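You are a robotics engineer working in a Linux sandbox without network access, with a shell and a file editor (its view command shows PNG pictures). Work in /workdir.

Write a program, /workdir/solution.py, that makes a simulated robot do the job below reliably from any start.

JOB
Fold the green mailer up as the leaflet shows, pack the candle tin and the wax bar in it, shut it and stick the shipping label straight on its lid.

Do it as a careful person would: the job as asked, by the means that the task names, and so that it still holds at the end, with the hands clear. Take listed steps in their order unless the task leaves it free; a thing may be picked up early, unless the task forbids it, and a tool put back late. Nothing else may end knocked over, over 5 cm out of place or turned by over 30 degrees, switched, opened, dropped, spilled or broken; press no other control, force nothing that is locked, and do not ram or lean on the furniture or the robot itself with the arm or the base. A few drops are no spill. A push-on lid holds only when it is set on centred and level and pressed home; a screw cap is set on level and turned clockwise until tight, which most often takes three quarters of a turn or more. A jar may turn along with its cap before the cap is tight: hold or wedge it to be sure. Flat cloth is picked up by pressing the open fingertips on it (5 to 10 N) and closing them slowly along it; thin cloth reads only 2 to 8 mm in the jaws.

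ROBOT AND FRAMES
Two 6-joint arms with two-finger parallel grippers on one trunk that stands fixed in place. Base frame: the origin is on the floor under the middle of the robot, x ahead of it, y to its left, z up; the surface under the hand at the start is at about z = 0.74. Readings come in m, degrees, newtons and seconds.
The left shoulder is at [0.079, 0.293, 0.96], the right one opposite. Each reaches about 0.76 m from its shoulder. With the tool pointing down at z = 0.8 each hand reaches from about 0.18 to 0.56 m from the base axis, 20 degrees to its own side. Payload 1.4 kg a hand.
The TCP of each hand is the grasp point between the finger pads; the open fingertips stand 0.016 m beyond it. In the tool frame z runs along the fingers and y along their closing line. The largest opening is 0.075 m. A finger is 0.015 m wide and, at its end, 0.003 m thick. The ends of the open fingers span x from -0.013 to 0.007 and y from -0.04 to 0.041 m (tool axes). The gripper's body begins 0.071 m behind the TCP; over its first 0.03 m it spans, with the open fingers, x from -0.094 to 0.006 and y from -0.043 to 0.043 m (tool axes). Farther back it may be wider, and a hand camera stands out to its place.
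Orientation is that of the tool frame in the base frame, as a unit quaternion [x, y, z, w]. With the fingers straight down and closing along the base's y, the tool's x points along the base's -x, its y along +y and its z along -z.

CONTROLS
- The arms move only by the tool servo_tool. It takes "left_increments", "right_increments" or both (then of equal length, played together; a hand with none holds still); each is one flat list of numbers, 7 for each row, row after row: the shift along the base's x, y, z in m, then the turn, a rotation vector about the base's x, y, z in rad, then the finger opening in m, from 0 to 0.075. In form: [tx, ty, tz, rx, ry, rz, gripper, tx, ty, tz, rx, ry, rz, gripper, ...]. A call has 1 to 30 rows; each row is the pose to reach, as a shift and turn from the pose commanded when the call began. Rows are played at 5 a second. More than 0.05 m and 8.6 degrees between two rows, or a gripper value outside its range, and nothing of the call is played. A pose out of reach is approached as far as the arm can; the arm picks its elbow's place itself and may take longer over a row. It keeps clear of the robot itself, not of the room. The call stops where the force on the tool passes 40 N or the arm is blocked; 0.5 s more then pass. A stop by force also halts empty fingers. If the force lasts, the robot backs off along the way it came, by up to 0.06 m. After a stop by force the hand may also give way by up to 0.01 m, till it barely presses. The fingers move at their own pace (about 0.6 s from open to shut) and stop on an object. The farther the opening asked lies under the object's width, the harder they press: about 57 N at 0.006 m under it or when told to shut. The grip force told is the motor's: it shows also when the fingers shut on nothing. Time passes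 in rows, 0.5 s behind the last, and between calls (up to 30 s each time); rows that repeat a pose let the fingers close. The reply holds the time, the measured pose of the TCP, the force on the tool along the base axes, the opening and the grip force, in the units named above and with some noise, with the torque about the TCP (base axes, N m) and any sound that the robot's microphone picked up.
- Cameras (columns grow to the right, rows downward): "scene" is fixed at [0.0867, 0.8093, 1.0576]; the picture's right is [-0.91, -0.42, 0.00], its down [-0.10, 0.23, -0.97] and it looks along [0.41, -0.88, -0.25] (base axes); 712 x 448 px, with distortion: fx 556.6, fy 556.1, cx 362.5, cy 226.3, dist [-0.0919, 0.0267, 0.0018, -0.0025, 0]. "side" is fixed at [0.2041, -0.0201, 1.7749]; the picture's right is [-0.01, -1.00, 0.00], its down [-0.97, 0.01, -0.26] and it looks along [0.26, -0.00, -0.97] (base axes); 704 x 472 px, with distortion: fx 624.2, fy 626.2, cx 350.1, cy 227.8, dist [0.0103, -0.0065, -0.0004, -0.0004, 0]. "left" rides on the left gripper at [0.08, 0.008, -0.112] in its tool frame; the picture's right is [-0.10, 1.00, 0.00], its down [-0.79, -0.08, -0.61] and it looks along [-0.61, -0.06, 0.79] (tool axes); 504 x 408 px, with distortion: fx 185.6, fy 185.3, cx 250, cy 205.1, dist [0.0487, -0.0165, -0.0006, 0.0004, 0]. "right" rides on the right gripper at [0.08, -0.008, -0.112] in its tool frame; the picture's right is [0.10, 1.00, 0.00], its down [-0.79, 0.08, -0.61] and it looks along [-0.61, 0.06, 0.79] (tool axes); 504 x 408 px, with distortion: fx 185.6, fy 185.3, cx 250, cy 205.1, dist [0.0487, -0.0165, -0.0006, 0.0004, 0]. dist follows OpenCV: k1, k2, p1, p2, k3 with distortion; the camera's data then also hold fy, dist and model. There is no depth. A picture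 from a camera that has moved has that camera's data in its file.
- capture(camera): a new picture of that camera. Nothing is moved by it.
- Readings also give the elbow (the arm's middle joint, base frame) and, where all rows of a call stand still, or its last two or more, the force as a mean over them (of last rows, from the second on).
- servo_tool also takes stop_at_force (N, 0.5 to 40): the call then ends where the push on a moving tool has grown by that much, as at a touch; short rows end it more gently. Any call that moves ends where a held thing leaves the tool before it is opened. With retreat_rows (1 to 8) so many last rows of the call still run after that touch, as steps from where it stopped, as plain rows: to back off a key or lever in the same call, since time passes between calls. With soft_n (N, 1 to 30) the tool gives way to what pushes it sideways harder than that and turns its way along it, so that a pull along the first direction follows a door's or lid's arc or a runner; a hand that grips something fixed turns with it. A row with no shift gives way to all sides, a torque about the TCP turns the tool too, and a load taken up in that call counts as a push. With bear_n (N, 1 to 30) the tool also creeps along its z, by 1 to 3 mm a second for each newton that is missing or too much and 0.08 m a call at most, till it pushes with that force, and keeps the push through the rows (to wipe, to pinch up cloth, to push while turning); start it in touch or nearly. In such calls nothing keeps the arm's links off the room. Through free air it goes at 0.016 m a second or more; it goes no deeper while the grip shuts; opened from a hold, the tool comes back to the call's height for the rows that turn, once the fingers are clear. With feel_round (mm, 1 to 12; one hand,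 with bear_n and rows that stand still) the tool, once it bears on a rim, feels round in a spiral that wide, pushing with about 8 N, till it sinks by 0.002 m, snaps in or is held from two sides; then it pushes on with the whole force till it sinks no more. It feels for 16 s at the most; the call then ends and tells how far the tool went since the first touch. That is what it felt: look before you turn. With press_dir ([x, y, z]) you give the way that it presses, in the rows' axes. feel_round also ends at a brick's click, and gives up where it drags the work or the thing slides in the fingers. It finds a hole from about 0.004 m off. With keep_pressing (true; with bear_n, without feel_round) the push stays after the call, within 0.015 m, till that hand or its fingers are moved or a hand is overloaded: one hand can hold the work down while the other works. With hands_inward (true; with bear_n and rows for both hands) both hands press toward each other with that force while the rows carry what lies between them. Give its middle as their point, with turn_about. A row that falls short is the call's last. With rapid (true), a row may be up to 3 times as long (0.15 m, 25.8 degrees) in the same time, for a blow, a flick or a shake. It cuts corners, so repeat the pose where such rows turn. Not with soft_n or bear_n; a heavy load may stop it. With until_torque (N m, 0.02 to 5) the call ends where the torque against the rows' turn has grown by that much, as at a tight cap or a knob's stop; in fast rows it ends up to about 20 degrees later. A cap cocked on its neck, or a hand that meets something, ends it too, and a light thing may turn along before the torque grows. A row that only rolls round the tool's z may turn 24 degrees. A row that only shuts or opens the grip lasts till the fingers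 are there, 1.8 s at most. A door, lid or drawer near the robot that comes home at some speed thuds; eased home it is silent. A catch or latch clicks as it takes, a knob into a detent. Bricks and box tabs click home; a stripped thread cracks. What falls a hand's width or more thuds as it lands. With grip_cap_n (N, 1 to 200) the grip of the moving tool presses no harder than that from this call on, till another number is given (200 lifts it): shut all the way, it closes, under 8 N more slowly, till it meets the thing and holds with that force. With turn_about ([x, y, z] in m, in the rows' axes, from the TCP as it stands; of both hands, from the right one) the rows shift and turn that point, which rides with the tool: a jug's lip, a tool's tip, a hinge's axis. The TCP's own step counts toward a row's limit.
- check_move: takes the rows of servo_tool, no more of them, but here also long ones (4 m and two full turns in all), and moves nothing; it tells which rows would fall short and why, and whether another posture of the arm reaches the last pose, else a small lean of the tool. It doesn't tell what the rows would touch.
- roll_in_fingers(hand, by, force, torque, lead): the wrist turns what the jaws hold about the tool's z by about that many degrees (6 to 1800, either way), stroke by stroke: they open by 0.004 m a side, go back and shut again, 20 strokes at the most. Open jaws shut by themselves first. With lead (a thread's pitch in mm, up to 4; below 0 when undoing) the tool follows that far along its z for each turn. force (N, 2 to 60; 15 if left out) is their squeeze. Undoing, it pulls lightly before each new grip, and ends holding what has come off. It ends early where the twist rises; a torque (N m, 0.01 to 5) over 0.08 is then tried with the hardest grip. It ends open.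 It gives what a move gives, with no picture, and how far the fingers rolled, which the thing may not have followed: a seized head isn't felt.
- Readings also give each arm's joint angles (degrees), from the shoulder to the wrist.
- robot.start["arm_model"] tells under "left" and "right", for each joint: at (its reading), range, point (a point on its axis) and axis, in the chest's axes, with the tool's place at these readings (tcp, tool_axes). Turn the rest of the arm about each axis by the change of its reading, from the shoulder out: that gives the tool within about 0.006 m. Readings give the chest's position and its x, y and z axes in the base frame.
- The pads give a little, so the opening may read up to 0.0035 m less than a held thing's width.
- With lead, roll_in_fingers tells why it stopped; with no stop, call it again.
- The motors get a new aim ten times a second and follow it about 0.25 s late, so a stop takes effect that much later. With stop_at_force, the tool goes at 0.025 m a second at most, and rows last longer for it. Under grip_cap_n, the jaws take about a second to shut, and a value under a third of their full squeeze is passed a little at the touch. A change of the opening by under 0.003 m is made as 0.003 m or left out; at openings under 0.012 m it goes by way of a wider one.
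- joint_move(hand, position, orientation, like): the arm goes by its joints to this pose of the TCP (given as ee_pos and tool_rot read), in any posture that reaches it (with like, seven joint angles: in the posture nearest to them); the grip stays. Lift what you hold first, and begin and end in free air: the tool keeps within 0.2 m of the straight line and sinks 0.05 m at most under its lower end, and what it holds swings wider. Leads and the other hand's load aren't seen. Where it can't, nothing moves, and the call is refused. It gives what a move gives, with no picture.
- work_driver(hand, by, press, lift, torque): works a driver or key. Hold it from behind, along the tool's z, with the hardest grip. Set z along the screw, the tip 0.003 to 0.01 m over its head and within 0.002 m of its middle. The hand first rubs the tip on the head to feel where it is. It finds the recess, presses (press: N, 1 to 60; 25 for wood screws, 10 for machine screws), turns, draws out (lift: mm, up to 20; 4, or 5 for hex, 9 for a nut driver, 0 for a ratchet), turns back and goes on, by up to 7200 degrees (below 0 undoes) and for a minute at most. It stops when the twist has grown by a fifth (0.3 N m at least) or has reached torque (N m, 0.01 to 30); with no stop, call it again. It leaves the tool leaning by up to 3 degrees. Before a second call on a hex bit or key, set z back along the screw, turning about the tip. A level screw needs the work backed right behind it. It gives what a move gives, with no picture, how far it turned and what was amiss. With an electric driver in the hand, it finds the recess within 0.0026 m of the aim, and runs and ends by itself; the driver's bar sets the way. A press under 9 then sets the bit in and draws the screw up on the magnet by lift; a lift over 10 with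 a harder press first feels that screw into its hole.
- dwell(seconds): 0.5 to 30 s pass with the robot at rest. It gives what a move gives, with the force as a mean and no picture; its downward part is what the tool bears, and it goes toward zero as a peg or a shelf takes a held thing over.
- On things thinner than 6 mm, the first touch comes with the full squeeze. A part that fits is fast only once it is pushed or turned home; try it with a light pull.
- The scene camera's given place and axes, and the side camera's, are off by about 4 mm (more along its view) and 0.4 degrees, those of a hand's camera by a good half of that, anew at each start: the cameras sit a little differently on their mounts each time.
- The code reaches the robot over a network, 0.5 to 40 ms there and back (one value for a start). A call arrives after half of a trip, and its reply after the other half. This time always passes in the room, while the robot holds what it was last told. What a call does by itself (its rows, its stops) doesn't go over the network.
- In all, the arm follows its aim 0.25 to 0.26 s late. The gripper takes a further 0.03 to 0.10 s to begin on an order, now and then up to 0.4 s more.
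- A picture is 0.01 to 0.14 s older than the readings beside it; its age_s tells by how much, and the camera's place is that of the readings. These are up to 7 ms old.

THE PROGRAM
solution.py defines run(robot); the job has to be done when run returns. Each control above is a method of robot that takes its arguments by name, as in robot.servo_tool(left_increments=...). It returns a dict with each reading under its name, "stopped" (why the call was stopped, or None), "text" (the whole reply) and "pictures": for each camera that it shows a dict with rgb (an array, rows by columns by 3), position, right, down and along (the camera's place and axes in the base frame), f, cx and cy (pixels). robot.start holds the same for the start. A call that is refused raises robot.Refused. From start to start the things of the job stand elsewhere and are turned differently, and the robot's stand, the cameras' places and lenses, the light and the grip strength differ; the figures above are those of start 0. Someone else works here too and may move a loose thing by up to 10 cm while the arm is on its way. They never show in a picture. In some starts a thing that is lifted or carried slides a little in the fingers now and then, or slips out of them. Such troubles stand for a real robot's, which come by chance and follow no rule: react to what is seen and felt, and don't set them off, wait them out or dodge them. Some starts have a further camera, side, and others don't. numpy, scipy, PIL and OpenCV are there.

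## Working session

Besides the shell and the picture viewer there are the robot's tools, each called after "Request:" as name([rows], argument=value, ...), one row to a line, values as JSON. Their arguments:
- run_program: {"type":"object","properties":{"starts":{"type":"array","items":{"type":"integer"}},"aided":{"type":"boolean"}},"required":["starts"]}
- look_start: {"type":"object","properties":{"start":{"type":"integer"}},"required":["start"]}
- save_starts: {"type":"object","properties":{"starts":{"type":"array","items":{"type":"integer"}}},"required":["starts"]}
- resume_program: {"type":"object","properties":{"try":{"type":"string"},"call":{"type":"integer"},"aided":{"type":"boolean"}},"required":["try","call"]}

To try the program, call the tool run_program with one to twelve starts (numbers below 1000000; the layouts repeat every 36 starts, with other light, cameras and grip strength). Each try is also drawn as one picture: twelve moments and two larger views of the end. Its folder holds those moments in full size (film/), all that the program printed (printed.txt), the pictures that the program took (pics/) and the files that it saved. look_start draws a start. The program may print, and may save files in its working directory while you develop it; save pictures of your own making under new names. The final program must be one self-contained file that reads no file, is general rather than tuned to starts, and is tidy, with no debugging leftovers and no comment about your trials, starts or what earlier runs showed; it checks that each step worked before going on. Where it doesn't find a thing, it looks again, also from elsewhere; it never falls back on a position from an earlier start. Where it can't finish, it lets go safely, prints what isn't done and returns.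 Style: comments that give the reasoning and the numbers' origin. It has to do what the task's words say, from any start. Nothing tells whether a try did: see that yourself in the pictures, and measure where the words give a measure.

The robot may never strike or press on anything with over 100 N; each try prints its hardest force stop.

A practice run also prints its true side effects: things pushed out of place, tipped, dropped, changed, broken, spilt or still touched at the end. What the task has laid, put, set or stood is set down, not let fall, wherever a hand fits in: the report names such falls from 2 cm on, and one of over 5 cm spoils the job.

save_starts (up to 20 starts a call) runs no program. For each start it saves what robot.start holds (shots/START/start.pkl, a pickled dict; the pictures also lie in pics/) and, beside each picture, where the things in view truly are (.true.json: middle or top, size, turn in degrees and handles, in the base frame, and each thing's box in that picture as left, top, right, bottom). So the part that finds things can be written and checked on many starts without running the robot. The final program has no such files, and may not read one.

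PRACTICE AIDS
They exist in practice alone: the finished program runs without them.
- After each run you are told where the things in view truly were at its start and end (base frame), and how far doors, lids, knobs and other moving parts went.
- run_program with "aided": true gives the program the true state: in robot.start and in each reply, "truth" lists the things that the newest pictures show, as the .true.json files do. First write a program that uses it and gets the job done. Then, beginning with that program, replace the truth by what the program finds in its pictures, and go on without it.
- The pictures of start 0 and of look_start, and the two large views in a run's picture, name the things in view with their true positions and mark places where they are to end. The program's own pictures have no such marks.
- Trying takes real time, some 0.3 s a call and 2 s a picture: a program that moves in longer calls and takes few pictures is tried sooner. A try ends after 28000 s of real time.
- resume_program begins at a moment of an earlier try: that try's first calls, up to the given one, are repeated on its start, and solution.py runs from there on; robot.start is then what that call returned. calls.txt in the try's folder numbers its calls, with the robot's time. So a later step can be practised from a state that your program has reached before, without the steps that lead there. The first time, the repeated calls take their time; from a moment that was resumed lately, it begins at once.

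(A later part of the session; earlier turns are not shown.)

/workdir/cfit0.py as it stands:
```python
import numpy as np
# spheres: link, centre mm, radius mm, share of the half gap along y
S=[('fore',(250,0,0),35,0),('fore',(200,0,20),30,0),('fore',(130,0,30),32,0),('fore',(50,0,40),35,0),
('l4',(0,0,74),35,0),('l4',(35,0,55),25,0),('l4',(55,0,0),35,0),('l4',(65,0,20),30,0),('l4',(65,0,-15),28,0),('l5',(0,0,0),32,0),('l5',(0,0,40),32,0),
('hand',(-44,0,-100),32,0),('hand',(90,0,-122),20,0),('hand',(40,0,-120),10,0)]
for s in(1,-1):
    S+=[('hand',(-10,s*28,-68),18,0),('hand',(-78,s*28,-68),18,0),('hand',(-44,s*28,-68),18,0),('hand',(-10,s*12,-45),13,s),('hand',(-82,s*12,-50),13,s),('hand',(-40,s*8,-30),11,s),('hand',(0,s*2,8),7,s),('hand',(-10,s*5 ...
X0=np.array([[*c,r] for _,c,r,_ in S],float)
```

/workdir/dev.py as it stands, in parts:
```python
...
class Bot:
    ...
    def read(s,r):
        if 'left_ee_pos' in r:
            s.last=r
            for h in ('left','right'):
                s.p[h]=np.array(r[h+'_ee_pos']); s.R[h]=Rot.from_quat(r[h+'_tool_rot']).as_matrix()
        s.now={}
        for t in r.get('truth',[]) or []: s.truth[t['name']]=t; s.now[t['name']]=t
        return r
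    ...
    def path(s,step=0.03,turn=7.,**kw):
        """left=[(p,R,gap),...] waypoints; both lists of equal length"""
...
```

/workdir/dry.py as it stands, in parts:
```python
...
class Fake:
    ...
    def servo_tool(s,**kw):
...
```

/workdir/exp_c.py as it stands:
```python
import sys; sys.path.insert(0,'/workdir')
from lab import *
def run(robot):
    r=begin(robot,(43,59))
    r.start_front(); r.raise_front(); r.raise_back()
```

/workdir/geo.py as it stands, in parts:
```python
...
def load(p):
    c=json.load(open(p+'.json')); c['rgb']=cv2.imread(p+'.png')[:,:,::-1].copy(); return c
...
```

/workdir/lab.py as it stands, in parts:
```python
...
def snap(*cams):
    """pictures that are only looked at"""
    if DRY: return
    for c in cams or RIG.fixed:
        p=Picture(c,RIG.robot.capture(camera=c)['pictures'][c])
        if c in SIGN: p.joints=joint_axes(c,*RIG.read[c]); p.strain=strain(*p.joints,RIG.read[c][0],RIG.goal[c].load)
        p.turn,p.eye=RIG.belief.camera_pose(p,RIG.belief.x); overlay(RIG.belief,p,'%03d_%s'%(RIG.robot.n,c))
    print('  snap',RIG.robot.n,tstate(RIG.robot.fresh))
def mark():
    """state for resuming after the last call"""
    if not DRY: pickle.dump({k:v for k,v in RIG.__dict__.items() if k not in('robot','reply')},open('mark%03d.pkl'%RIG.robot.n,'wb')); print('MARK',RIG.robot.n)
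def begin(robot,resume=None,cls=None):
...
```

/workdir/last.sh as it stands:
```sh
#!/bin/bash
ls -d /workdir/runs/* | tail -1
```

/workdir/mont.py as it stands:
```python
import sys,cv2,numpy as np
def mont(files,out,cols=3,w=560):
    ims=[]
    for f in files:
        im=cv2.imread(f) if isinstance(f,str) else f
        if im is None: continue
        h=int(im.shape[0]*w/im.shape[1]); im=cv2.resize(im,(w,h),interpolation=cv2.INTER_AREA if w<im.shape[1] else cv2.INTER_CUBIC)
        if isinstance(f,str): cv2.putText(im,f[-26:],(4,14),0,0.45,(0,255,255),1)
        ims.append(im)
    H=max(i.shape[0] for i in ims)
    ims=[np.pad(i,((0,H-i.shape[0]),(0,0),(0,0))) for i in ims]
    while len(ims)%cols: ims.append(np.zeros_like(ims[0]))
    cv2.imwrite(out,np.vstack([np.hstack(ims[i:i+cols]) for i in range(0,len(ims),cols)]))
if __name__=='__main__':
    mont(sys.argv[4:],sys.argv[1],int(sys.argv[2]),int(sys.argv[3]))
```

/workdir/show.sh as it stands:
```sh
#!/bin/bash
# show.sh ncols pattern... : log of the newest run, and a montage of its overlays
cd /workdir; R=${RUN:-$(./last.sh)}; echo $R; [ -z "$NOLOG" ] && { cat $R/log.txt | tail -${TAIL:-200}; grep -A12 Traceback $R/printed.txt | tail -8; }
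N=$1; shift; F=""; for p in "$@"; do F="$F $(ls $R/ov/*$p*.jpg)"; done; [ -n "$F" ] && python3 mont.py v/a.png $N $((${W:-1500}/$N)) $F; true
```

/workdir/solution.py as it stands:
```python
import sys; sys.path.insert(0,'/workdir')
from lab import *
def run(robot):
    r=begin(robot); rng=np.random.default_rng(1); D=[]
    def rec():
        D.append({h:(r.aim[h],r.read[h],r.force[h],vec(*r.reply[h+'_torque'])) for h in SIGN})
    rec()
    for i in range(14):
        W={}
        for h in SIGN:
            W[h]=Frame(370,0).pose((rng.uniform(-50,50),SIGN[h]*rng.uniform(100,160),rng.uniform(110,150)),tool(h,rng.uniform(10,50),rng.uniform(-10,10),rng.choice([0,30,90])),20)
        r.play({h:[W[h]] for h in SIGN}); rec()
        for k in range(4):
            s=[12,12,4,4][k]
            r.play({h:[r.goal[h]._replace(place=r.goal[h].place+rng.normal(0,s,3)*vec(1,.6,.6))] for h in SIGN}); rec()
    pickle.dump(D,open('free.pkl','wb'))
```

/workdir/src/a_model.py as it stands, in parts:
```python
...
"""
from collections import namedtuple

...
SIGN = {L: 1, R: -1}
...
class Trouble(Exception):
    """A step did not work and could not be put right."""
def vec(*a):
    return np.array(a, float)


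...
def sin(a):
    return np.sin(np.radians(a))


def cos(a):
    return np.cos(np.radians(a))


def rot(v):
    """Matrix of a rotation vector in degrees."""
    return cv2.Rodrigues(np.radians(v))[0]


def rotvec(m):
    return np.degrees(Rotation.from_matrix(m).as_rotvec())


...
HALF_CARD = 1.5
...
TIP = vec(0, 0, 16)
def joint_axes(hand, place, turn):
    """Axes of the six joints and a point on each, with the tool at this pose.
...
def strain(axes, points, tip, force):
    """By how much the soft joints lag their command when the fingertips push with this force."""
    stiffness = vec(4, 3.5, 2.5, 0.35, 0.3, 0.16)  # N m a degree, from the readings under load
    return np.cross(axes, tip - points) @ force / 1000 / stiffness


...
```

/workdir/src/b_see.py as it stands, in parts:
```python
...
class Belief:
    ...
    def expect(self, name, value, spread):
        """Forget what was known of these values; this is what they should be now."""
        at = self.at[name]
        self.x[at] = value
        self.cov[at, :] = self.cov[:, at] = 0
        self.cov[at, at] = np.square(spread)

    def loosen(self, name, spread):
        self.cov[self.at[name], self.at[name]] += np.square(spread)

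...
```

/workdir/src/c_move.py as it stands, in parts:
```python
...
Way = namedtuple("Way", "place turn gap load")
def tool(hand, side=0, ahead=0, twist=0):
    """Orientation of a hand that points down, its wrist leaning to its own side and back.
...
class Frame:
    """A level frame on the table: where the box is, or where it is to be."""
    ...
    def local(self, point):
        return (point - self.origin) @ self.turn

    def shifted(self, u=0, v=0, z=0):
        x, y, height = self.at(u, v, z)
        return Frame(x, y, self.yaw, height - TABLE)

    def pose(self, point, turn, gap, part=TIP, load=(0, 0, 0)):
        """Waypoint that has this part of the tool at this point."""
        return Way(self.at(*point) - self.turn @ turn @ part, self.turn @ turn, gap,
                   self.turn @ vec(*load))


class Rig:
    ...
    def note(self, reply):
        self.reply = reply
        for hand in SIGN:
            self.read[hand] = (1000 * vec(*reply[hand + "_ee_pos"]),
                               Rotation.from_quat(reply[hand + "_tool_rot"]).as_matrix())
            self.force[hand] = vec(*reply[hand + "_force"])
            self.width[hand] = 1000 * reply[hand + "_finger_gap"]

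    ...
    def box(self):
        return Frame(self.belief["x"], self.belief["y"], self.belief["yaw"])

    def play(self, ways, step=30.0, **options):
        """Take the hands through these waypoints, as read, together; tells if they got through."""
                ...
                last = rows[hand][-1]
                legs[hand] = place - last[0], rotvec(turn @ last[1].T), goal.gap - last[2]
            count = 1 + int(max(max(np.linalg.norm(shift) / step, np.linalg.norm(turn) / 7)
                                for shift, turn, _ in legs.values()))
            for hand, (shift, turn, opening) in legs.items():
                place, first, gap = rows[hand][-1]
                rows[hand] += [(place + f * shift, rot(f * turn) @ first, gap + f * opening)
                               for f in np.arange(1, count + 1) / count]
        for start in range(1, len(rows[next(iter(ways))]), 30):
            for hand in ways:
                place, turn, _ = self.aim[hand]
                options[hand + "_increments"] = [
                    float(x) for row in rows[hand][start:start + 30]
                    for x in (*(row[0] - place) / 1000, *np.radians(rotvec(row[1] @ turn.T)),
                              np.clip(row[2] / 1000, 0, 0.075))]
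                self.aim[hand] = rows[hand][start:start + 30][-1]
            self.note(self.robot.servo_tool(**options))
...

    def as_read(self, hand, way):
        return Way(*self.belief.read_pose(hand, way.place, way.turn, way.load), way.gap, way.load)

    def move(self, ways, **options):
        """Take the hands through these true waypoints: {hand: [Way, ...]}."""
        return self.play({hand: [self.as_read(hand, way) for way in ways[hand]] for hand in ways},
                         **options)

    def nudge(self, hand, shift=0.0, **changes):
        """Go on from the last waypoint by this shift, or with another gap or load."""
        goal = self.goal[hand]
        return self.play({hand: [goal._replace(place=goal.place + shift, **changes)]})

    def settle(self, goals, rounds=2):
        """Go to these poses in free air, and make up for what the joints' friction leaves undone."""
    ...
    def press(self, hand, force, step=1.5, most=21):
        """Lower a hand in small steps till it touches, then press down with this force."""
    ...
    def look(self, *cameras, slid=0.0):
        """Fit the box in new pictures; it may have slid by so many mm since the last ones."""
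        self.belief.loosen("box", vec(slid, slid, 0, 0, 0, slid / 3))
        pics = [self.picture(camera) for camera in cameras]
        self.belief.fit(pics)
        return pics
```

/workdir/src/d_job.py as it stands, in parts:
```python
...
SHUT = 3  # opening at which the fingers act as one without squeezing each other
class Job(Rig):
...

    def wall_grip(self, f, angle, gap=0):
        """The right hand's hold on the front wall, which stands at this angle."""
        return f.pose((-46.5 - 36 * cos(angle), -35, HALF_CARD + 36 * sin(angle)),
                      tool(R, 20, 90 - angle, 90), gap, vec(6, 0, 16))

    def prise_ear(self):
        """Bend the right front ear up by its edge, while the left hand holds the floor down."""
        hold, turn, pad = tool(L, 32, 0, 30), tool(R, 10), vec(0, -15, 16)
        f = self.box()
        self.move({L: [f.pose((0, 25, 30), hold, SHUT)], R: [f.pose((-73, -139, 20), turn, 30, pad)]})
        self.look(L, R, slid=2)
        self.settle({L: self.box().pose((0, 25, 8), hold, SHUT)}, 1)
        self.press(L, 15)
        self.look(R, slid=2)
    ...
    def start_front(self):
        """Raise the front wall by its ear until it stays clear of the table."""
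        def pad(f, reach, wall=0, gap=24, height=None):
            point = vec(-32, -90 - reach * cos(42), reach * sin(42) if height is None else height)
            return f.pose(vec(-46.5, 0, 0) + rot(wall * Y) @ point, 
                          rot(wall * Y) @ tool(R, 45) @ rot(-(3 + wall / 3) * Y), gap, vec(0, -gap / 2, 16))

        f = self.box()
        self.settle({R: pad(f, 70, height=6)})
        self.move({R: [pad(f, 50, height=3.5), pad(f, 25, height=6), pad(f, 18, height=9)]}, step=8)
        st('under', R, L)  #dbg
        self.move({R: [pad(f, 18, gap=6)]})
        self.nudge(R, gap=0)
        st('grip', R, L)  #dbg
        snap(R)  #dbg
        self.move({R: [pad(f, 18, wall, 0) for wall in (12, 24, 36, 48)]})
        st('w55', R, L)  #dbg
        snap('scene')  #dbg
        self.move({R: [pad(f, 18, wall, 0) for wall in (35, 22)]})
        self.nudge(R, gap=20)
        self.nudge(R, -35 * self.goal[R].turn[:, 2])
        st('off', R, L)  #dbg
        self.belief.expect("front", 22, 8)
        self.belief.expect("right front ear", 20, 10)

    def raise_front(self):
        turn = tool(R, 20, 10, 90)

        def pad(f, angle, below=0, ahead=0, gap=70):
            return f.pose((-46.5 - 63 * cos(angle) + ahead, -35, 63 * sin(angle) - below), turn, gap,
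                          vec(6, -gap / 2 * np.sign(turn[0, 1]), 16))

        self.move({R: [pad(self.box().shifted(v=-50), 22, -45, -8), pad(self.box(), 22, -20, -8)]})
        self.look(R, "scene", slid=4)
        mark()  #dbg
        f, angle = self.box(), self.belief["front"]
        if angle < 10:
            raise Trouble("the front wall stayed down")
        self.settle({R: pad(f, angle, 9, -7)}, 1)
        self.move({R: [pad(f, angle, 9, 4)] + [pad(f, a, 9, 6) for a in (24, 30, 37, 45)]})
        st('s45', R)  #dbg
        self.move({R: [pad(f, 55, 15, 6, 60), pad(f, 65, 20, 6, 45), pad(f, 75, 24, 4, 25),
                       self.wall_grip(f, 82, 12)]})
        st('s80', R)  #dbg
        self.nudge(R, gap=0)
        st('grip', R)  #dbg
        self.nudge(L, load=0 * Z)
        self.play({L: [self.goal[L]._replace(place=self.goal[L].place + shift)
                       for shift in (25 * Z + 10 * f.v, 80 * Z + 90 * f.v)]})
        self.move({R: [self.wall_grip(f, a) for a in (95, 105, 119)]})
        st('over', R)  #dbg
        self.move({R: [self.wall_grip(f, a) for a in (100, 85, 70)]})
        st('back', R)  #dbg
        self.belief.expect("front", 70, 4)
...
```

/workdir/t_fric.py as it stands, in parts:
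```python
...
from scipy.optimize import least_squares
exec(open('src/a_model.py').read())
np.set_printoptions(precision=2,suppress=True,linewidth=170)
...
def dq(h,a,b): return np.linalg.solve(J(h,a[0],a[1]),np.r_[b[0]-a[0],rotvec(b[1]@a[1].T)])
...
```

```bash
cd /workdir && cat >> t_fric.py <<'E'
print('dahl, pooled')
S=[]
for fn in sorted(glob.glob('runs/*/free.pkl')):
    D=pickle.load(open(fn,'rb'))
    for h in SIGN:
        E=np.array([dq(h,d[h][1],d[h][0]) for d in D]); steps=[]
        for a,b in zip(D,D[1:]):
            a,b=a[h][0],b[h][0]; w=rotvec(b[1]@a[1].T); P=[(a[0]+f*(b[0]-a[0]),rot(f*w)@a[1]) for f in np.linspace(0,1,7)]
            steps.append([dq(h,x,y) for x,y in zip(P,P[1:])])
        G=np.array([strain(*joint_axes(h,*d[h][1]),d[h][1][0]-60*d[h][1][1][:,2],Z) for d in D])
        Js=np.array([np.radians(np.cross(a,d[h][1][0]+d[h][1][1]@TIP-p)).T for d in D for a,p in [joint_axes(h,*d[h][1])]])
        S.append((E[1:],np.array(steps),G[1:],Js[1:]))
RES=np.zeros((len(S),70,6))
for j in range(6):
    def res(x):
        O=[]
        for E,st,G,_ in S:
            e=0;o=[]
            for s in st[:,:,j]:
                for d in s: e+=(np.sign(d)*x[0]-e)*(1-np.exp(-abs(d)/x[1]))
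                o.append(e)
            O.append(np.array(o)+x[2]*G[:,j]-E[:,j])
        return np.ravel(O)
    x=least_squares(res,[.4,.5,0]); RES[:,:,j]=x.fun.reshape(len(S),-1); print(j,x.x,x.fun.std(), RES[:,::5,j].std(), RES[:,:,j].mean(1))
for (E,_,_,Js),r in zip(S,RES): print('tip',np.sqrt((np.einsum('nij,nj->ni',Js,E)**2).mean(0)),'->',np.sqrt((np.einsum('nij,nj->ni',Js,r)**2).mean(0)))
E,st=S[0][:2]
for j in (1,3): print(np.c_[st[:25,:,j].sum(1),E[:25,j]].T)
E
python3 t_fric.py | tail -19
```

```text
dahl, pooled
0 [0.09 0.22 0.  ] 0.09194421189762726 0.10058420669666548 [ 0.01 -0.02 -0.04  0.01]
1 [ 0.31  0.4  -0.14] 0.15732357957701132 0.15496727584018136 [ 0.04 -0.06  0.03 -0.01]
2 [0.18 0.15 1.44] 0.2402329956993738 0.23016915106559316 [-0.09  0.14 -0.05 -0.  ]
3 [0.56 0.49 0.22] 0.3267742411988886 0.4170971396245946 [-0.05 -0.21 -0.13 -0.1 ]
4 [0.61 0.61 0.93] 0.21258844235625438 0.34027922806353256 [-0.   -0.03  0.07  0.01]
5 [0.82 0.83 0.58] 0.3348354911518801 0.6169588161056858 [-0.11 -0.07 -0.13  0.01]
tip [1.87 1.71 1.56] -> [1.17 0.91 0.66]
tip [2.14 1.88 1.64] -> [1.34 0.7  0.75]
tip [1.86 1.82 1.74] -> [1.08 0.8  0.57]
tip [1.86 1.39 1.4 ] -> [1.09 0.76 0.65]
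[[  8.53   1.29  -0.58   1.21   0.54 -13.87   0.14   1.47  -0.8    0.23  19.76   1.3   -0.33   0.23   0.1   -2.57  -1.55  -7.39  -0.57   0.02  -7.48  -0.1    1.56
   -0.14  -0.1 ]
 [  0.6    0.53   0.11   0.57   0.62  -0.45  -0.45   0.14  -0.5   -0.3    0.25  -0.11  -0.28  -0.15  -0.11   0.21  -0.2   -0.14  -0.3   -0.21  -0.13  -0.18   0.22
    0.04  -0.  ]]
[[-38.98  -0.7   -1.91  -1.86   0.52   4.76   0.98   1.86  -0.22   0.16  10.53  -2.53   0.97  -0.97   0.44   3.76  -2.51   0.76  -0.54  -0.3  -26.86  -2.55  -0.69
    0.53   0.01]
 [  1.14   0.22  -0.2    0.     0.77   0.51   0.45   0.62  -0.08   0.14   0.5   -0.71   0.32  -0.65  -0.07   0.58  -0.6   -0.13  -0.55  -0.66  -0.67  -0.89  -0.49
    0.08   0.08]]
```

```bash
cd /workdir && cp exp_c.py solution.py && python3 - <<'E'
s=open('src/d_job.py').read()
s=s.replace("gap, vec(0, -gap / 2, 16))\n\n        f = self.box()\n        self.settle({R: pad(f, 70","gap, vec(0, -gap / 2, 16),\n                          wall / 8 * vec(sin(wall), 0, cos(wall)))\n\n        f = self.box()\n        self.settle({R: pad(f, 70").replace("for wall in (12, 24, 36, 48)]","for wall in (12, 24, 36, 50)]").replace("for wall in (35, 22)]","for wall in (35, 18)]")
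a=s.index("    def raise_front(self):"); b=s.index("        st('s80', R)  #dbg")
new='''    def raise_front(self):
        turn = tool(R, 20, 10, 90)

        def pad(f, angle, depth, push=0, gap=70):
            along, across = vec(cos(angle), 0, -sin(angle)), vec(sin(angle), 0, cos(angle))
            return f.pose(vec(-46.5, -35, 0) - 63 * along, turn, gap, vec(6, -gap / 2, 16 - depth),
                          push * along + (1.5 + angle / 16) * across * (depth > 0))

        self.move({R: [pad(self.box().shifted(-8, -50), 15, -45), pad(self.box().shifted(-8), 15, -20)]})
        self.look(R, "scene", slid=4)
        mark()  #dbg
        f, angle = self.box(), self.belief["front"]
        if angle < 8:
            raise Trouble("the front wall stayed down")
        depth = min(63 * sin(angle) - 3, 12)
        self.settle({R: pad(f.shifted(-8), angle, depth)._replace(load=0 * Z)}, 1)
        self.move({R: [pad(f, angle, depth, 7)] + [pad(f, a, depth, 7) for a in (angle + 5, 30, 37, 45)]}, step=6)
        st('s45', R)  #dbg
        self.move({R: [pad(f, 55, 17, 4, 60), pad(f, 65, 22, 0, 45), pad(f, 75, 26, 0, 28),
                       pad(f, 80, 28, 0, 14)]}, step=8)
'''
s=s[:a]+new+s[b:]
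s=s.replace("""gap, vec(6, 0, 16))

    def prise""","""gap, vec(6, 0, 16), -(angle > 70) * (angle - 70) / 6 * Z)

    def prise""").replace("        self.nudge(R, gap=0)\n        st('grip', R)  #dbg","        self.move({R: [self.wall_grip(f, 80, 4)]})\n        self.nudge(R, gap=0)\n        st('grip', R)  #dbg").replace("-(angle > 70) * (angle - 70) / 6 * Z","min(0, 70 - angle) / 6 * Z")
open('src/d_job.py','w').write(s)
exec(open('src/a_model.py').read())
E
python3 -c "
import lab; from lab import *
print(tool(R,20,10,90))"; python3 dry.py 26
```

```text
[[ 0.1 -1.   0.2]
 [-0.9  0.   0.3]
 [-0.3 -0.2 -0.9]]DRY start_front:91 {'br': (4, 5, '')}
DRY raise_front:115 {'br': (-51, 18, '')}
DRY raise_front:122 {'br': (-48, 0, '')}
DRY raise_front:123 {'br': (-44, 0, '')}
DRY raise_front:125 {'br': (-3, 0, '')}
calls 24
```

```bash
cd /workdir && sed -i 's|vec(6, -gap / 2, 16 - depth)|vec(6, gap / 2, 16 - depth)|' src/d_job.py; python3 dry.py 26
```

```text
DRY start_front:91 {'br': (4, 5, '')}
calls 24
```

Request:
resume_program(try="043_start26", call=59, aided=true)

```text
start 26: the program ran to its end; ended at 91 s after 44 calls; force stops 0; side effects: sp mailer front is still touched; picture: runs/046_start26/film.png
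truly, at the start (base frame, m): green mailer middle [0.326, 0.017, 0.741], turned -88.0 degrees; candle tin middle [0.334, 0.46, 0.75], turned 85.0 degrees; green mailer inside top [0.33, 0.017, 0.743], turned -88.0 degrees; wax bar middle [0.411, 0.292, 0.749], turned -117.0 degrees; shipping label middle [0.444, -0.267, 0.815], turned -67.0 degrees; green mailer left inner wall middle [0.319, 0.211, 0.741], turned to -0.0 degrees (shut 90.0, open 0.0); green mailer right front ear middle [0.254, -0.096, 0.741], turned to -0.0 degrees (shut 90.0, open 0.0); green mailer left wall top middle [0.32, 0.177, 0.741], turned to -0.0 degrees (shut 90.0, open 0.0); green mailer right outer wall middle [0.331, -0.108, 0.741], turned to -0.0 degrees (shut 90.0, open 0.0); green mailer front wall middle [0.249, 0.014, 0.741], turned to 0.0 degrees (shut 90.0, open 0.0); green mailer right wall top middle [0.332, -0.143, 0.741], turned to -0.0 degrees (shut 90.0, open 0.0); green mailer left outer wall middle [0.322, 0.142, 0.741], turned to -0.0 degrees (shut 90.0, open 0.0); green mailer right inner wall middle [0.334, -0.177, 0.741], turned to -0.0 degrees (shut 90.0, open 0.0); green mailer right back ear middle [0.407, -0.09, 0.741], turned to 0.0 degrees (shut 90.0, open 0.0); green mailer left front ear middle [0.246, 0.124, 0.741], turned to -0.0 degrees (shut 90.0, open 0.0); green mailer left back ear middle [0.399, 0.13, 0.741], turned to 0.0 degrees (shut 90.0, open 0.0)
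truly, at the end (base frame, m): green mailer middle [0.388, -0.005, 0.742], turned -94.0 degrees; candle tin middle [0.334, 0.46, 0.75], turned 85.0 degrees; green mailer inside top [0.392, -0.005, 0.743], turned -94.0 degrees; wax bar middle [0.411, 0.292, 0.749], turned -117.0 degrees; shipping label middle [0.444, -0.267, 0.815], turned -67.0 degrees; green mailer left back ear middle [0.471, 0.091, 0.758], turned to 53.7 degrees (shut 90.0, open 0.0); green mailer front wall middle [0.328, -0.001, 0.769], turned to 63.7 degrees (shut 90.0, open 0.0); green mailer right front ear middle [0.327, -0.11, 0.771], turned to 19.0 degrees (shut 90.0, open 0.0); green mailer left lid wing middle [0.549, 0.089, 0.742], turned to 1.4 degrees (shut 90.0, open 0.0); green mailer left outer wall middle [0.397, 0.12, 0.742], turned to 0.7 degrees (shut 90.0, open 0.0); green mailer left wall top middle [0.399, 0.155, 0.742], turned to 0.3 degrees (shut 90.0, open 0.0); green mailer back wall middle [0.466, -0.01, 0.742], turned to -0.0 degrees (shut 90.0, open 0.0); green mailer right outer wall middle [0.379, -0.13, 0.742], turned to 0.0 degrees (shut 90.0, open 0.0); green mailer left inner wall middle [0.402, 0.188, 0.743], turned to 0.1 degrees (shut 90.0, open 0.0); green mailer lid middle [0.542, -0.016, 0.742], turned to 0.3 degrees (shut 90.0, open 0.0); green mailer left front ear middle [0.336, 0.109, 0.768], turned to -0.4 degrees (shut 90.0, open 0.0)
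truly, parts that move: green mailer left inner wall turns from 90 (shut) to 0 (open) degrees: -0 at the start, -0 to 0.1 on the way, 0.1 at the end; green mailer right front ear turns from 90 (shut) to 0 (open) degrees: -0 at the start, -0 to 45.1 on the way, 19 at the end; green mailer left wall top turns from 90 (shut) to 0 (open) degrees: -0 at the start, -0 to 0.3 on the way, 0.3 at the end; green mailer right outer wall turns from 90 (shut) to 0 (open) degrees: -0 at the start, -8.2 to 0.1 on the way, 0 at the end; green mailer front wall turns from 90 (shut) to 0 (open) degrees: 0 at the start, 0 to 114.9 on the way, 63.7 at the end; green mailer right wall top turns from 90 (shut) to 0 (open) degrees: -0 at the start, -0 to 6.4 on the way, 1.2 at the end; green mailer left outer wall turns from 90 (shut) to 0 (open) degrees: -0 at the start, -0 to 2.1 on the way, 0.7 at the end; green mailer right inner wall turns from 90 (shut) to 0 (open) degrees: -0 at the start, -0 to -0 on the way, -0 at the end
```

```bash
cd /workdir && ./show.sh 4 scene; ls $(./last.sh)/ov/*.jpg | xargs -n1 basename | tr '\n' ' '
```

```text
/workdir/runs/046_start26
under 63 r(-83 -98 14) lag(4 3 3) F(2 -1 -3) g24 l(-0 23 3) lag(6 -5 5) F(3 4 25) g3 | Rfe=33 (354 9 -0 0 1)
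grip 65 r(-80 -102 14) lag(1 0 0) F(0 0 3) g2 l(-0 23 3) lag(6 -5 5) F(3 4 25) g3 | Rfe=45 (354 8 -0 0 1)
  snap 66 Rfe=45 (354 8 -0 0 1)
w55 67 r(-58 -106 31) lag(0 3 1) F(-8 -2 -3) g2 l(2 22 4) lag(4 -4 4) F(3 4 26) g3 | Rfe=45 F=39 (357 7 2 1 2)
  snap 68 Rfe=45 F=39 (357 7 2 1 2)
off 71 r(-66 -126 47) lag(-5 -2 -0) F(0 0 -2) g20 l(1 21 3) lag(5 -4 4) F(2 3 25) g3 | Rfe=22 F=16 (355 7 -0 0 1)
  see 74 raise_front:116 risc 394 F=15/16 Rfe=24/22 box(346 11 0 0 0 1)/(355 7 -0 0 1)
MARK 74
s45 77 r(-58 -24 41) lag(2 -1 1) F(-9 1 -1) g70 | F=44 Rfe=22 (355 7 -0 0 1)
s80 78 r(-42 -20 45) lag(-5 1 -5) F(-4 -3 5) g14 | F=91 Rfe=22 (356 7 -0 0 2)
  STOP 79 raise_front:128 stopped in row 2 (right hand): the held thing left the tool; the commanded pose is now the measured one
grip 80 r(-52 -24 39) lag(-1 -0 -0) F(-1 2 -1) g2 | F=80 Rfe=22 (356 7 -0 0 2)
over 83 r(-20 -22 37) lag(-7 -7 -3) F(4 3 23) g3 | F=115 Rfe=22 Lout=2 Rout=-8 Lbe=2 Rtop=6 (371 6 4 2 0)
back 84 r(-63 -29 38) lag(3 -1 -0) F(-0 0 2) g2 | F=71 Rfe=20 (351 4 0 0 2)
  see 88 raise_front:139 leriscsi 814 F=73/71 Rfe=24/20 box(341 10 0 0 0 2)/(353 3 0 0 2)
MARK 88
up 89 r(-59 -26 112) lag(-1 -3 1) F(-0 0 -2) g2 l(90 165 83) lag(2 -5 7) F(-4 -1 1) g4 | F=55 Rfe=20 (352 1 62 15 1)
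  snap 91 F=55 Rfe=20 (352 0 62 15 1)
under 92 r(-60 -33 110) lag(0 3 2) F(2 1 -3) g2 l(81 105 14) lag(10 -4 8) F(4 1 -2) g4 | Lbe=4 F=56 Rfe=20 (352 -8 60 14 0)
  snap 93 Lbe=4 F=56 Rfe=20 (352 -8 62 14 0)
b30 94 r(-34 -32 39) lag(-3 2 -1) F(-1 -2 13) g2 l(88 92 15) lag(3 -6 11) F(4 2 -5) g4 | Lbe=57 F=101 Rfe=20 B=3 (360 -7 0 0 -1)
  snap 95 Lbe=57 F=101 Rfe=20 B=3 (360 -7 0 0 -1)
b60 96 r(-17 -34 39) lag(16 5 1) F(-6 -3 7) g2 l(114 62 39) lag(3 -2 3) F(-2 1 1) g4 | Lbe=105 F=104 Rfe=19 Rout=-2 Rtop=2 (373 -7 0 1 -1)
  snap 97 Lbe=105 F=104 Rfe=19 Rout=-2 Rtop=2 (373 -7 0 1 -1)
b115 98 r(-33 -31 35) lag(8 2 0) F(-9 -1 18) g3 l(55 54 33) lag(8 -4 7) F(4 0 -3) g4 | F=64 Lbe=54 Rfe=19 (385 -5 -0 0 -3)
  snap 100 F=64 Lbe=54 Rfe=19 (387 -5 0 0 -4)
rest 101 r(-30 -29 35) lag(5 -0 0) F(-9 -1 16) g2 l(121 72 34) lag(1 -2 3) F(-5 0 1) g4 | Lbe=54 F=64 Rfe=19 (388 -5 0 0 -4)
  snap 103 Lbe=54 F=64 Rfe=19 (388 -5 0 0 -4)
MARK 103
066_right.jpg 068_scene.jpg 074_right.jpg 074_scene.jpg 088_left.jpg 088_right.jpg 088_scene.jpg 088_side.jpg 090_left.jpg 091_scene.jpg 093_scene.jpg 095_scene.jpg 097_scene.jpg 099_scene.jpg 100_side.jpg 102_scene.jpg 103_left.jpg 
```

View /workdir/v/a.png

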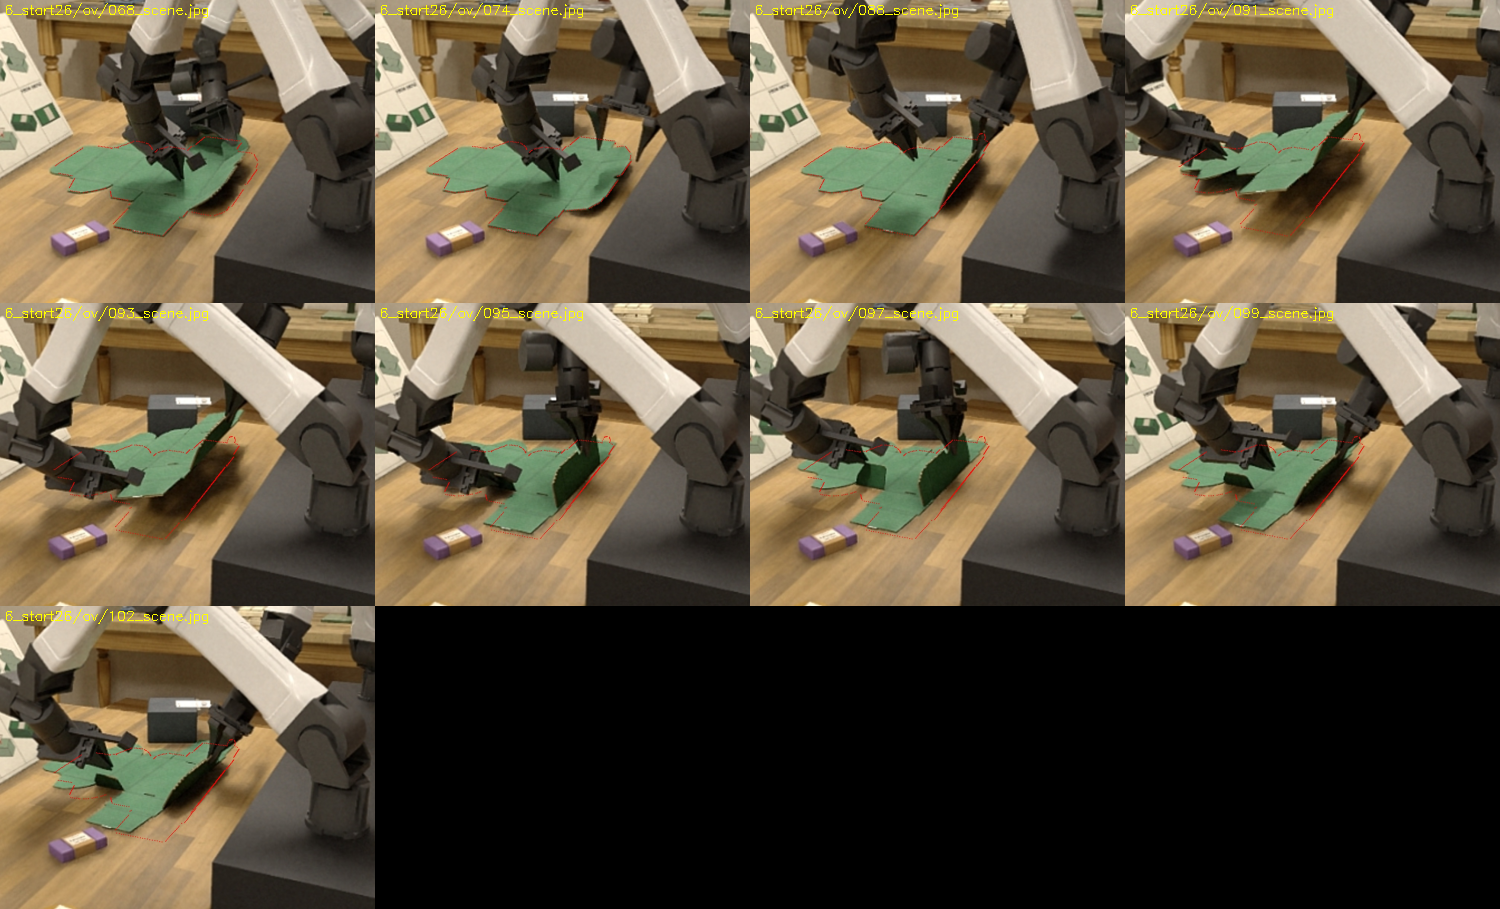

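```bash
cd /workdir
python3 - <<'E'
s=open('src/d_job.py').read()
a=s.index("    def wall_grip("); b=s.index("    def prise_ear(")
s=s[:a]+'''    def wall_grip(self, f, wall, floor=0, load=(0, 0, 0), gap=0):
        """The right hand's hold on the front wall, with wall and floor at these angles to the table."""
        v, up, lean = self.hold
        point = vec(46.5, v, HALF_CARD) - 93 * vec(cos(floor), 0, -sin(floor)) - up * vec(cos(wall), 0, -sin(wall))
        return f.pose(point, tool(R, lean, 90 - wall, 90), gap, vec(6, 0, 16), load)

'''+s[b:]
a=s.index("        st('s80', R)  #dbg")
s=s[:a].replace("angle / 16","angle / 22").replace("turn = tool(R, 20, 10, 90)","turn = tool(R, 25, 10, 90)").replace("vec(-46.5, -35, 0) - 63","vec(-46.5, -52, 0) - 63")+'''        st('s80', R)  #dbg
        self.hold = (-52, 36, 25)
        self.move({R: [self.wall_grip(f, 80, gap=4)]})
        self.nudge(R, gap=0)
        st('grip', R)  #dbg
        tip = f.local(self.point(R, vec(6, 0, 16)))
        self.hold = (tip[1], (tip[2] - HALF_CARD) / sin(80), 25)
        self.nudge(L, load=0 * Z)
        self.nudge(L, 25 * Z + 10 * f.v)
        self.belief.expect("front", 80, 4)
        self.look(L, R, *self.fixed, slid=2)
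        mark()  #dbg

    def raise_back(self):
        """Hold the lid down and carry the floor up and over it."""
        f, hold = self.box(), tool(L, 45, 0, 0)
        self.move({L: [f.pose((132, 50, 30), hold, SHUT)]})
        self.settle({L: f.pose((132, 50, 10), hold, SHUT)}, 1)
        self.press(L, 18)

        def over(floor, pushing=True):
            along, across = vec(cos(floor), 0, -sin(floor)), vec(sin(floor), 0, cos(floor))
            return self.wall_grip(f, 80 + 0.3 * floor, floor, 3 * along + pushing * floor / 13 * across)

        self.move({R: [over(a) for a in (15, 30, 45, 60, 75, 90)]})
        st('b90', R, L)  #dbg
        snap('scene')  #dbg
        self.move({R: [over(a) for a in (102, 114)]})
        st('b114', R, L)  #dbg
        snap('scene')  #dbg
        self.move({R: [over(a, False) for a in (100, 85, 70, 55)]})
        self.nudge(L, load=0 * Z)
        self.play({L: [self.goal[L]._replace(place=self.goal[L].place + shift)
                       for shift in (15 * Z + 10 * f.v, 60 * Z + 130 * f.v)]})
        st('off', R, L)  #dbg
        self.move({R: [over(a, False) for a in (40, 20)] + [self.wall_grip(f, 80)]})
        self.move({R: [self.wall_grip(f, a, load=(70 - a) / 7 * Z) for a in (92, 104, 117)]})
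        st('over', R)  #dbg
        self.move({R: [self.wall_grip(f, a, load=-3 * Z) for a in (104, 90)]})
        st('back', R)  #dbg
        self.belief.expect("front", 90, 4)
        self.belief.expect("back", 55, 8)
        self.belief.loosen("lid", 5)
        self.look(L, *self.fixed, slid=10)
        mark()  #dbg
'''
open('src/d_job.py','w').write(s)
s=open('src/c_move.py').read()
a=s.index("        for start in range(1, len(rows[next"); b=s.index("    def as_read(")
s=s[:a]+'''        return self.send({hand: rows[hand][1:] for hand in ways}, options)

    def send(self, rows, options):
        """Play these (place, turn, opening) rows, in as many calls as it takes."""
        while any(rows.values()):
            for hand in rows:
                place, turn, _ = self.aim[hand]
                options[hand + "_increments"] = [
                    float(x) for row in rows[hand][:30]
                    for x in (*(row[0] - place) / 1000, *np.radians(rotvec(row[1] @ turn.T)),
                              np.clip(row[2] / 1000, 0, 0.075))]
                self.aim[hand] = rows[hand][:30][-1]
            self.note(self.robot.servo_tool(**options))
            stop, done = self.reply["stopped"], 30
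            if stop:  # both arms now take their measured pose for their command
                wanted = dict(self.aim)
                self.aim = {hand: (*self.read[hand], self.aim[hand][2]) for hand in SIGN}
                row = re.search(r"row (\\d+)", stop)
                if "left the tool" not in stop or not row or min(w[2] for w in wanted.values()) == 0:
                    self.goal = {hand: Way(*self.aim[hand], np.zeros(3)) for hand in SIGN}
                    return False
                # Card that was only caught between open jaws has come free: go on.
                count, done = len(next(iter(rows.values()))), max(0, int(row[1]) - 2)
                rows = {hand: rows.get(hand, [wanted[hand]] * count) for hand in SIGN}
            rows = {hand: rows[hand][done:] for hand in rows}
        return True

'''+s[b:]
open('src/c_move.py','w').write(s)
E
sed -i 's/^from collections import namedtuple/import re\nfrom collections import namedtuple/' src/a_model.py
sed -i 's/r.start_front(); //; s/(43,59)/(46,74)/' solution.py; python3 dry.py 26
```

```text
DRY raise_back:146 {'tl': (-17, 1, '')}
DRY raise_back:152 {'tl': (-17, 7, '')}
DRY raise_back:155 {'tl': (-17, 1, ''), 'jr': (-14, 1, [25.0, 75.0, 14.0, 95.0, 30.0, -69.0])}
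DRY raise_back:158 {'jr': (-3, 0, [27.0, 68.0, 25.0, 91.0, 30.0, -66.0]), 'tl': (-17, 4, '')}
DRY raise_back:159 {'tl': (-1, 0, '')}
calls 31
```

```bash
cd /workdir && python3 - <<'E'
s=open('src/d_job.py').read()
s=s.replace("tool(R, 25, 10, 90)","tool(R, 38, 10, 90)").replace("36, 25)","36, 38)").replace("sin(80), 25)","sin(80), 38)").replace("80 + 0.3 * floor","80 + 0.22 * floor").replace("(102, 114)","(102, 112)").replace("-52,","-45,")
open('src/d_job.py','w').write(s)
E
python3 dry.py 26
```

```text
DRY raise_back:146 {'tl': (-17, 1, '')}
DRY raise_back:152 {'tl': (-17, 6, '')}
DRY raise_back:155 {'tl': (-17, 1, '')}
DRY raise_back:158 {'tl': (-17, 4, '')}
DRY raise_back:159 {'tl': (-1, 0, '')}
calls 31
```

Request:
resume_program(try="046_start26", call=74, aided=true)

```text
start 26: the program ran to its end; ended at 103 s after 43 calls; force stops 0; side effects: sp mailer front is still touched; picture: runs/047_start26/film.png
truly, at the start (base frame, m): green mailer middle [0.326, 0.017, 0.741], turned -88.0 degrees; candle tin middle [0.334, 0.46, 0.75], turned 85.0 degrees; green mailer inside top [0.33, 0.017, 0.743], turned -88.0 degrees; wax bar middle [0.411, 0.292, 0.749], turned -117.0 degrees; shipping label middle [0.444, -0.267, 0.815], turned -67.0 degrees; green mailer left inner wall middle [0.319, 0.211, 0.741], turned to -0.0 degrees (shut 90.0, open 0.0); green mailer right front ear middle [0.254, -0.096, 0.741], turned to -0.0 degrees (shut 90.0, open 0.0); green mailer left wall top middle [0.32, 0.177, 0.741], turned to -0.0 degrees (shut 90.0, open 0.0); green mailer right outer wall middle [0.331, -0.108, 0.741], turned to -0.0 degrees (shut 90.0, open 0.0); green mailer front wall middle [0.249, 0.014, 0.741], turned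 to 0.0 degrees (shut 90.0, open 0.0); green mailer right wall top middle [0.332, -0.143, 0.741], turned to -0.0 degrees (shut 90.0, open 0.0); green mailer left outer wall middle [0.322, 0.142, 0.741], turned to -0.0 degrees (shut 90.0, open 0.0); green mailer right inner wall middle [0.334, -0.177, 0.741], turned to -0.0 degrees (shut 90.0, open 0.0); green mailer right back ear middle [0.407, -0.09, 0.741], turned to 0.0 degrees (shut 90.0, open 0.0); green mailer left front ear middle [0.246, 0.124, 0.741], turned to -0.0 degrees (shut 90.0, open 0.0); green mailer left back ear middle [0.399, 0.13, 0.741], turned to 0.0 degrees (shut 90.0, open 0.0)
truly, at the end (base frame, m): green mailer middle [0.344, 0.008, 0.741], turned -88.0 degrees; candle tin middle [0.334, 0.46, 0.75], turned 85.0 degrees; green mailer inside top [0.348, 0.008, 0.743], turned -88.0 degrees; wax bar middle [0.411, 0.292, 0.749], turned -117.0 degrees; shipping label middle [0.444, -0.267, 0.815], turned -67.0 degrees; green mailer front wall middle [0.299, 0.006, 0.773], turned to 92.4 degrees (shut 90.0, open 0.0); green mailer right front ear middle [0.311, -0.102, 0.771], turned to 20.2 degrees (shut 90.0, open 0.0); green mailer left lid wing middle [0.456, 0.118, 0.823], turned to 0.7 degrees (shut 90.0, open 0.0); green mailer right outer wall middle [0.349, -0.117, 0.742], turned to 0.0 degrees (shut 90.0, open 0.0); green mailer left back ear middle [0.406, 0.121, 0.764], turned to 0.8 degrees (shut 90.0, open 0.0); green mailer back wall middle [0.412, 0.011, 0.765], turned to 48.6 degrees (shut 90.0, open 0.0); green mailer right wall top middle [0.351, -0.151, 0.742], turned to 1.2 degrees (shut 90.0, open 0.0); green mailer right back ear middle [0.415, -0.099, 0.764], turned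 to 0.1 degrees (shut 90.0, open 0.0); green mailer right inner wall middle [0.352, -0.185, 0.742], turned to -0.1 degrees (shut 90.0, open 0.0); green mailer left front ear middle [0.295, 0.116, 0.771], turned to 0.0 degrees (shut 90.0, open 0.0); green mailer left inner wall middle [0.336, 0.202, 0.742], turned to 0.7 degrees (shut 90.0, open 0.0)
truly, parts that move: green mailer left inner wall turns from 90 (shut) to 0 (open) degrees: -0 at the start, -1 to 0.7 on the way, 0.7 at the end; green mailer right front ear turns from 90 (shut) to 0 (open) degrees: -0 at the start, -0 to 45.1 on the way, 20.2 at the end; green mailer left wall top turns from 90 (shut) to 0 (open) degrees: -0 at the start, -2.2 to 0.9 on the way, 0.9 at the end; green mailer right outer wall turns from 90 (shut) to 0 (open) degrees: -0 at the start, -8 to 0.6 on the way, 0 at the end; green mailer front wall turns from 90 (shut) to 0 (open) degrees: 0 at the start, -15.4 to 112.4 on the way, 92.4 at the end; green mailer right wall top turns from 90 (shut) to 0 (open) degrees: -0 at the start, -1.3 to 5.4 on the way, 1.2 at the end; green mailer left outer wall turns from 90 (shut) to 0 (open) degrees: -0 at the start, -44.9 to 1.8 on the way, 1.8 at the end; green mailer right inner wall turns from 90 (shut) to 0 (open) degrees: -0 at the start, -0.1 to -0 on the way, -0.1 at the end
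```

```bash
cd /workdir && W=1400 ./show.sh 4 scene
```

```text
/workdir/runs/047_start26
  see 77 raise_front:117 risc 399 F=15/16 Rfe=24/22 box(346 11 0 0 0 1)/(355 7 -0 0 1)
MARK 77
s45 80 r(-58 -32 43) lag(2 -0 2) F(-7 2 -2) g70 | F=44 Rfe=22 (355 7 -0 0 1)
s80 81 r(-45 -25 47) lag(-2 2 -2) F(-6 -4 3) g14 | F=86 Rfe=22 (356 7 -0 0 2)
grip 83 r(-53 -41 40) lag(-0 1 1) F(-0 0 0) g2 | F=79 Rfe=22 (356 7 -0 0 1)
  see 89 raise_front:138 leriscsi 652 F=81/79 Rfe=24/22 box(346 12 0 0 0 1)/(356 7 0 0 1)
MARK 89
b90 105 r(62 -42 134) lag(-8 1 -1) F(-7 1 1) g2 l(131 44 3) lag(3 -2 7) F(2 4 21) g3 | F=3 Rfe=22 lid=4 B=92 Lout=-22 (408 7 50 95 1)
  snap 106 F=3 Rfe=22 lid=4 B=92 Lout=-22 (408 7 50 95 1)
b114 107 r(101 -41 122) lag(-9 0 3) F(-8 -1 2) g2 l(131 45 3) lag(3 -2 7) F(2 3 21) g3 | F=-15 Rfe=22 lid=2 B=116 Lout=-45 Rout=-8 Ltop=-2 (426 8 44 119 1)
  snap 108 F=-15 Rfe=22 lid=2 B=116 Lout=-45 Rout=-8 Ltop=-2 (426 8 44 119 1)
off 111 r(-6 -42 116) lag(0 1 1) F(2 -0 2) g2 l(132 175 60) lag(-3 -1 6) F(1 0 -3) g4 | F=38 Rfe=22 B=54 (376 5 38 54 1)
over 113 r(-17 -34 40) lag(-11 -6 -4) F(4 -1 20) g3 | F=112 Rfe=22 Rout=-7 B=49 Rtop=5 Lout=2 (377 10 2 2 -1)
back 114 r(-57 -40 40) lag(10 -1 1) F(2 -2 5) g2 | F=92 Rfe=20 B=49 (344 8 0 0 2)
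  see 117 raise_back:171 lescsi 670 F=87/92? B=50/49 Rfe=24/20 box(334 13 0 0 0 3)/(344 8 -0 0 2)
MARK 117
```

View /workdir/v/a.png

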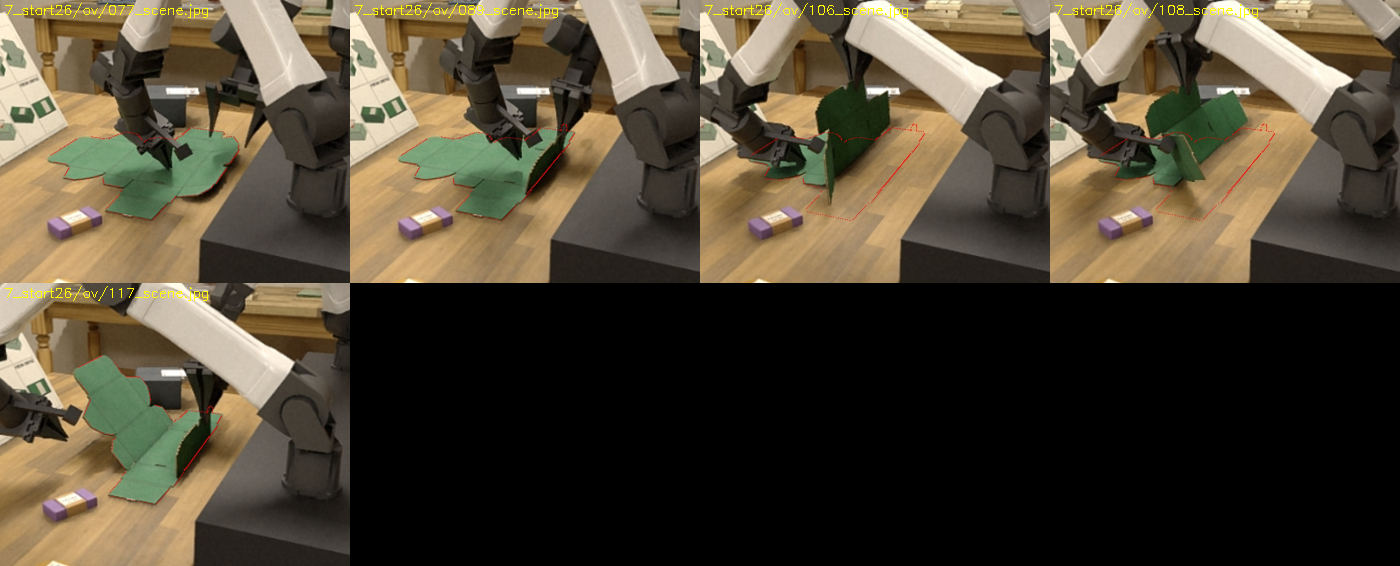

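```bash
cd /workdir
cat >> src/d_job.py <<'E'

    def fold_ear(self, hand, wall, angle, lean):
        """Push an ear round with one fingertip; its wall stands at this angle."""
        f, s, end = self.box(), SIGN[hand], 1 if wall == "back" else -1
        hinge, inward = vec(end * cos(angle), 0, sin(angle)), vec(-end * sin(angle), 0, cos(angle))

        def behind(ear, reach=28, off=6, force=0, up=0):
            along, face = cos(ear) * s * Y + sin(ear) * inward, sin(ear) * s * Y - cos(ear) * inward
            point = vec(end * 46.5, s * 90, up) + 31 * hinge + reach * along + off * face
            return f.pose(point, tool(hand, lean), SHUT, load=-force * face)

        self.move({hand: [behind(0, 65, 16, up=50), behind(0, 60, 14), behind(0, 30, 14)]})
        self.move({hand: [behind(ear, force=2 + ear / 35) for ear in range(0, 121, 15)]}, step=10)
        st('ear', R, L)  #dbg
        snap('scene')  #dbg
        self.move({hand: [behind(90), behind(60, off=12), behind(50, 45, 25, up=45)]})
        self.belief.expect(f"{hand} {wall} ear", 55, 8)

    def fold_left(self):
        f = self.box()
        self.fold_ear(L, "front", 90, 25)
        self.fold_ear(L, "back", self.belief["back"], 40)
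        self.look(L, *self.fixed, slid=4)
        mark()  #dbg

    def roll_side(self):
        f = Frame(380, self.belief["y"], 0)

        def finger(v, z, lean, gap=SHUT, push=(0, 0)):
            return f.pose((0, v, z), tool(L, lean), gap, vec(0, -gap / 2, 16), (0, *push))

        self.move({R: [self.wall_grip(f.shifted(z=60), 62)], L: [finger(250, 70, 45)]})
        self.move({L: [finger(250, 25, 45), finger(205, 25, 45)]})
        st('under', R, L)  #dbg
        self.move({R: [self.wall_grip(f.shifted(z=z), 62, load=-4 * Z) for z in (25, 0, 0)],
                   L: [finger(190, 45, 45), finger(160, 78, 42), finger(125, 97, 38, push=(-2, 0))]})
        st('r70', R, L)  #dbg
        snap('scene')  #dbg
        self.move({L: [finger(100, 100, 35, push=(-3, 0)), finger(80, 100, 30, push=(-3, -1))]})
        st('r85', R, L)  #dbg
        self.move({R: [self.wall_grip(f, 90, load=-4 * Z)]})
        st('up', R, L)  #dbg
        snap('scene')  #dbg
        self.move({L: [finger(60, 90, 25, 25, (-3, -2)), finger(54, 70, 20, 50, (-2, -4))]})
        st('r180', R, L)  #dbg
        snap('scene')  #dbg
        self.move({L: [finger(56, 50, 14, 48, (0, -4)), finger(62, 35, 8, 40)]})
        st('r230', R, L)  #dbg
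        snap('scene')  #dbg
        self.move({L: [finger(72, 26, 3, 26), finger(82, 24, 0, 14)]})
        st('r260', R, L)  #dbg
        self.nudge(L, gap=0)
        st('pinch', R, L)  #dbg
        snap('scene', R)  #dbg
        self.nudge(L, gap=30)
        self.nudge(L, 70 * Z)
        st('free', R, L)  #dbg
        self.nudge(R, gap=40)
        st('free', R, L)  #dbg
        snap('scene', L)  #dbg
E
cat > solution.py <<'E'
import sys; sys.path.insert(0,'/workdir')
from lab import *
def run(robot):
    r=begin(robot,(47,117))
    r.fold_left(); r.roll_side()
E
python3 dry.py 26
```

```text
DRY fold_ear:184 {'bl': (2, 8, '')}
calls 18
```

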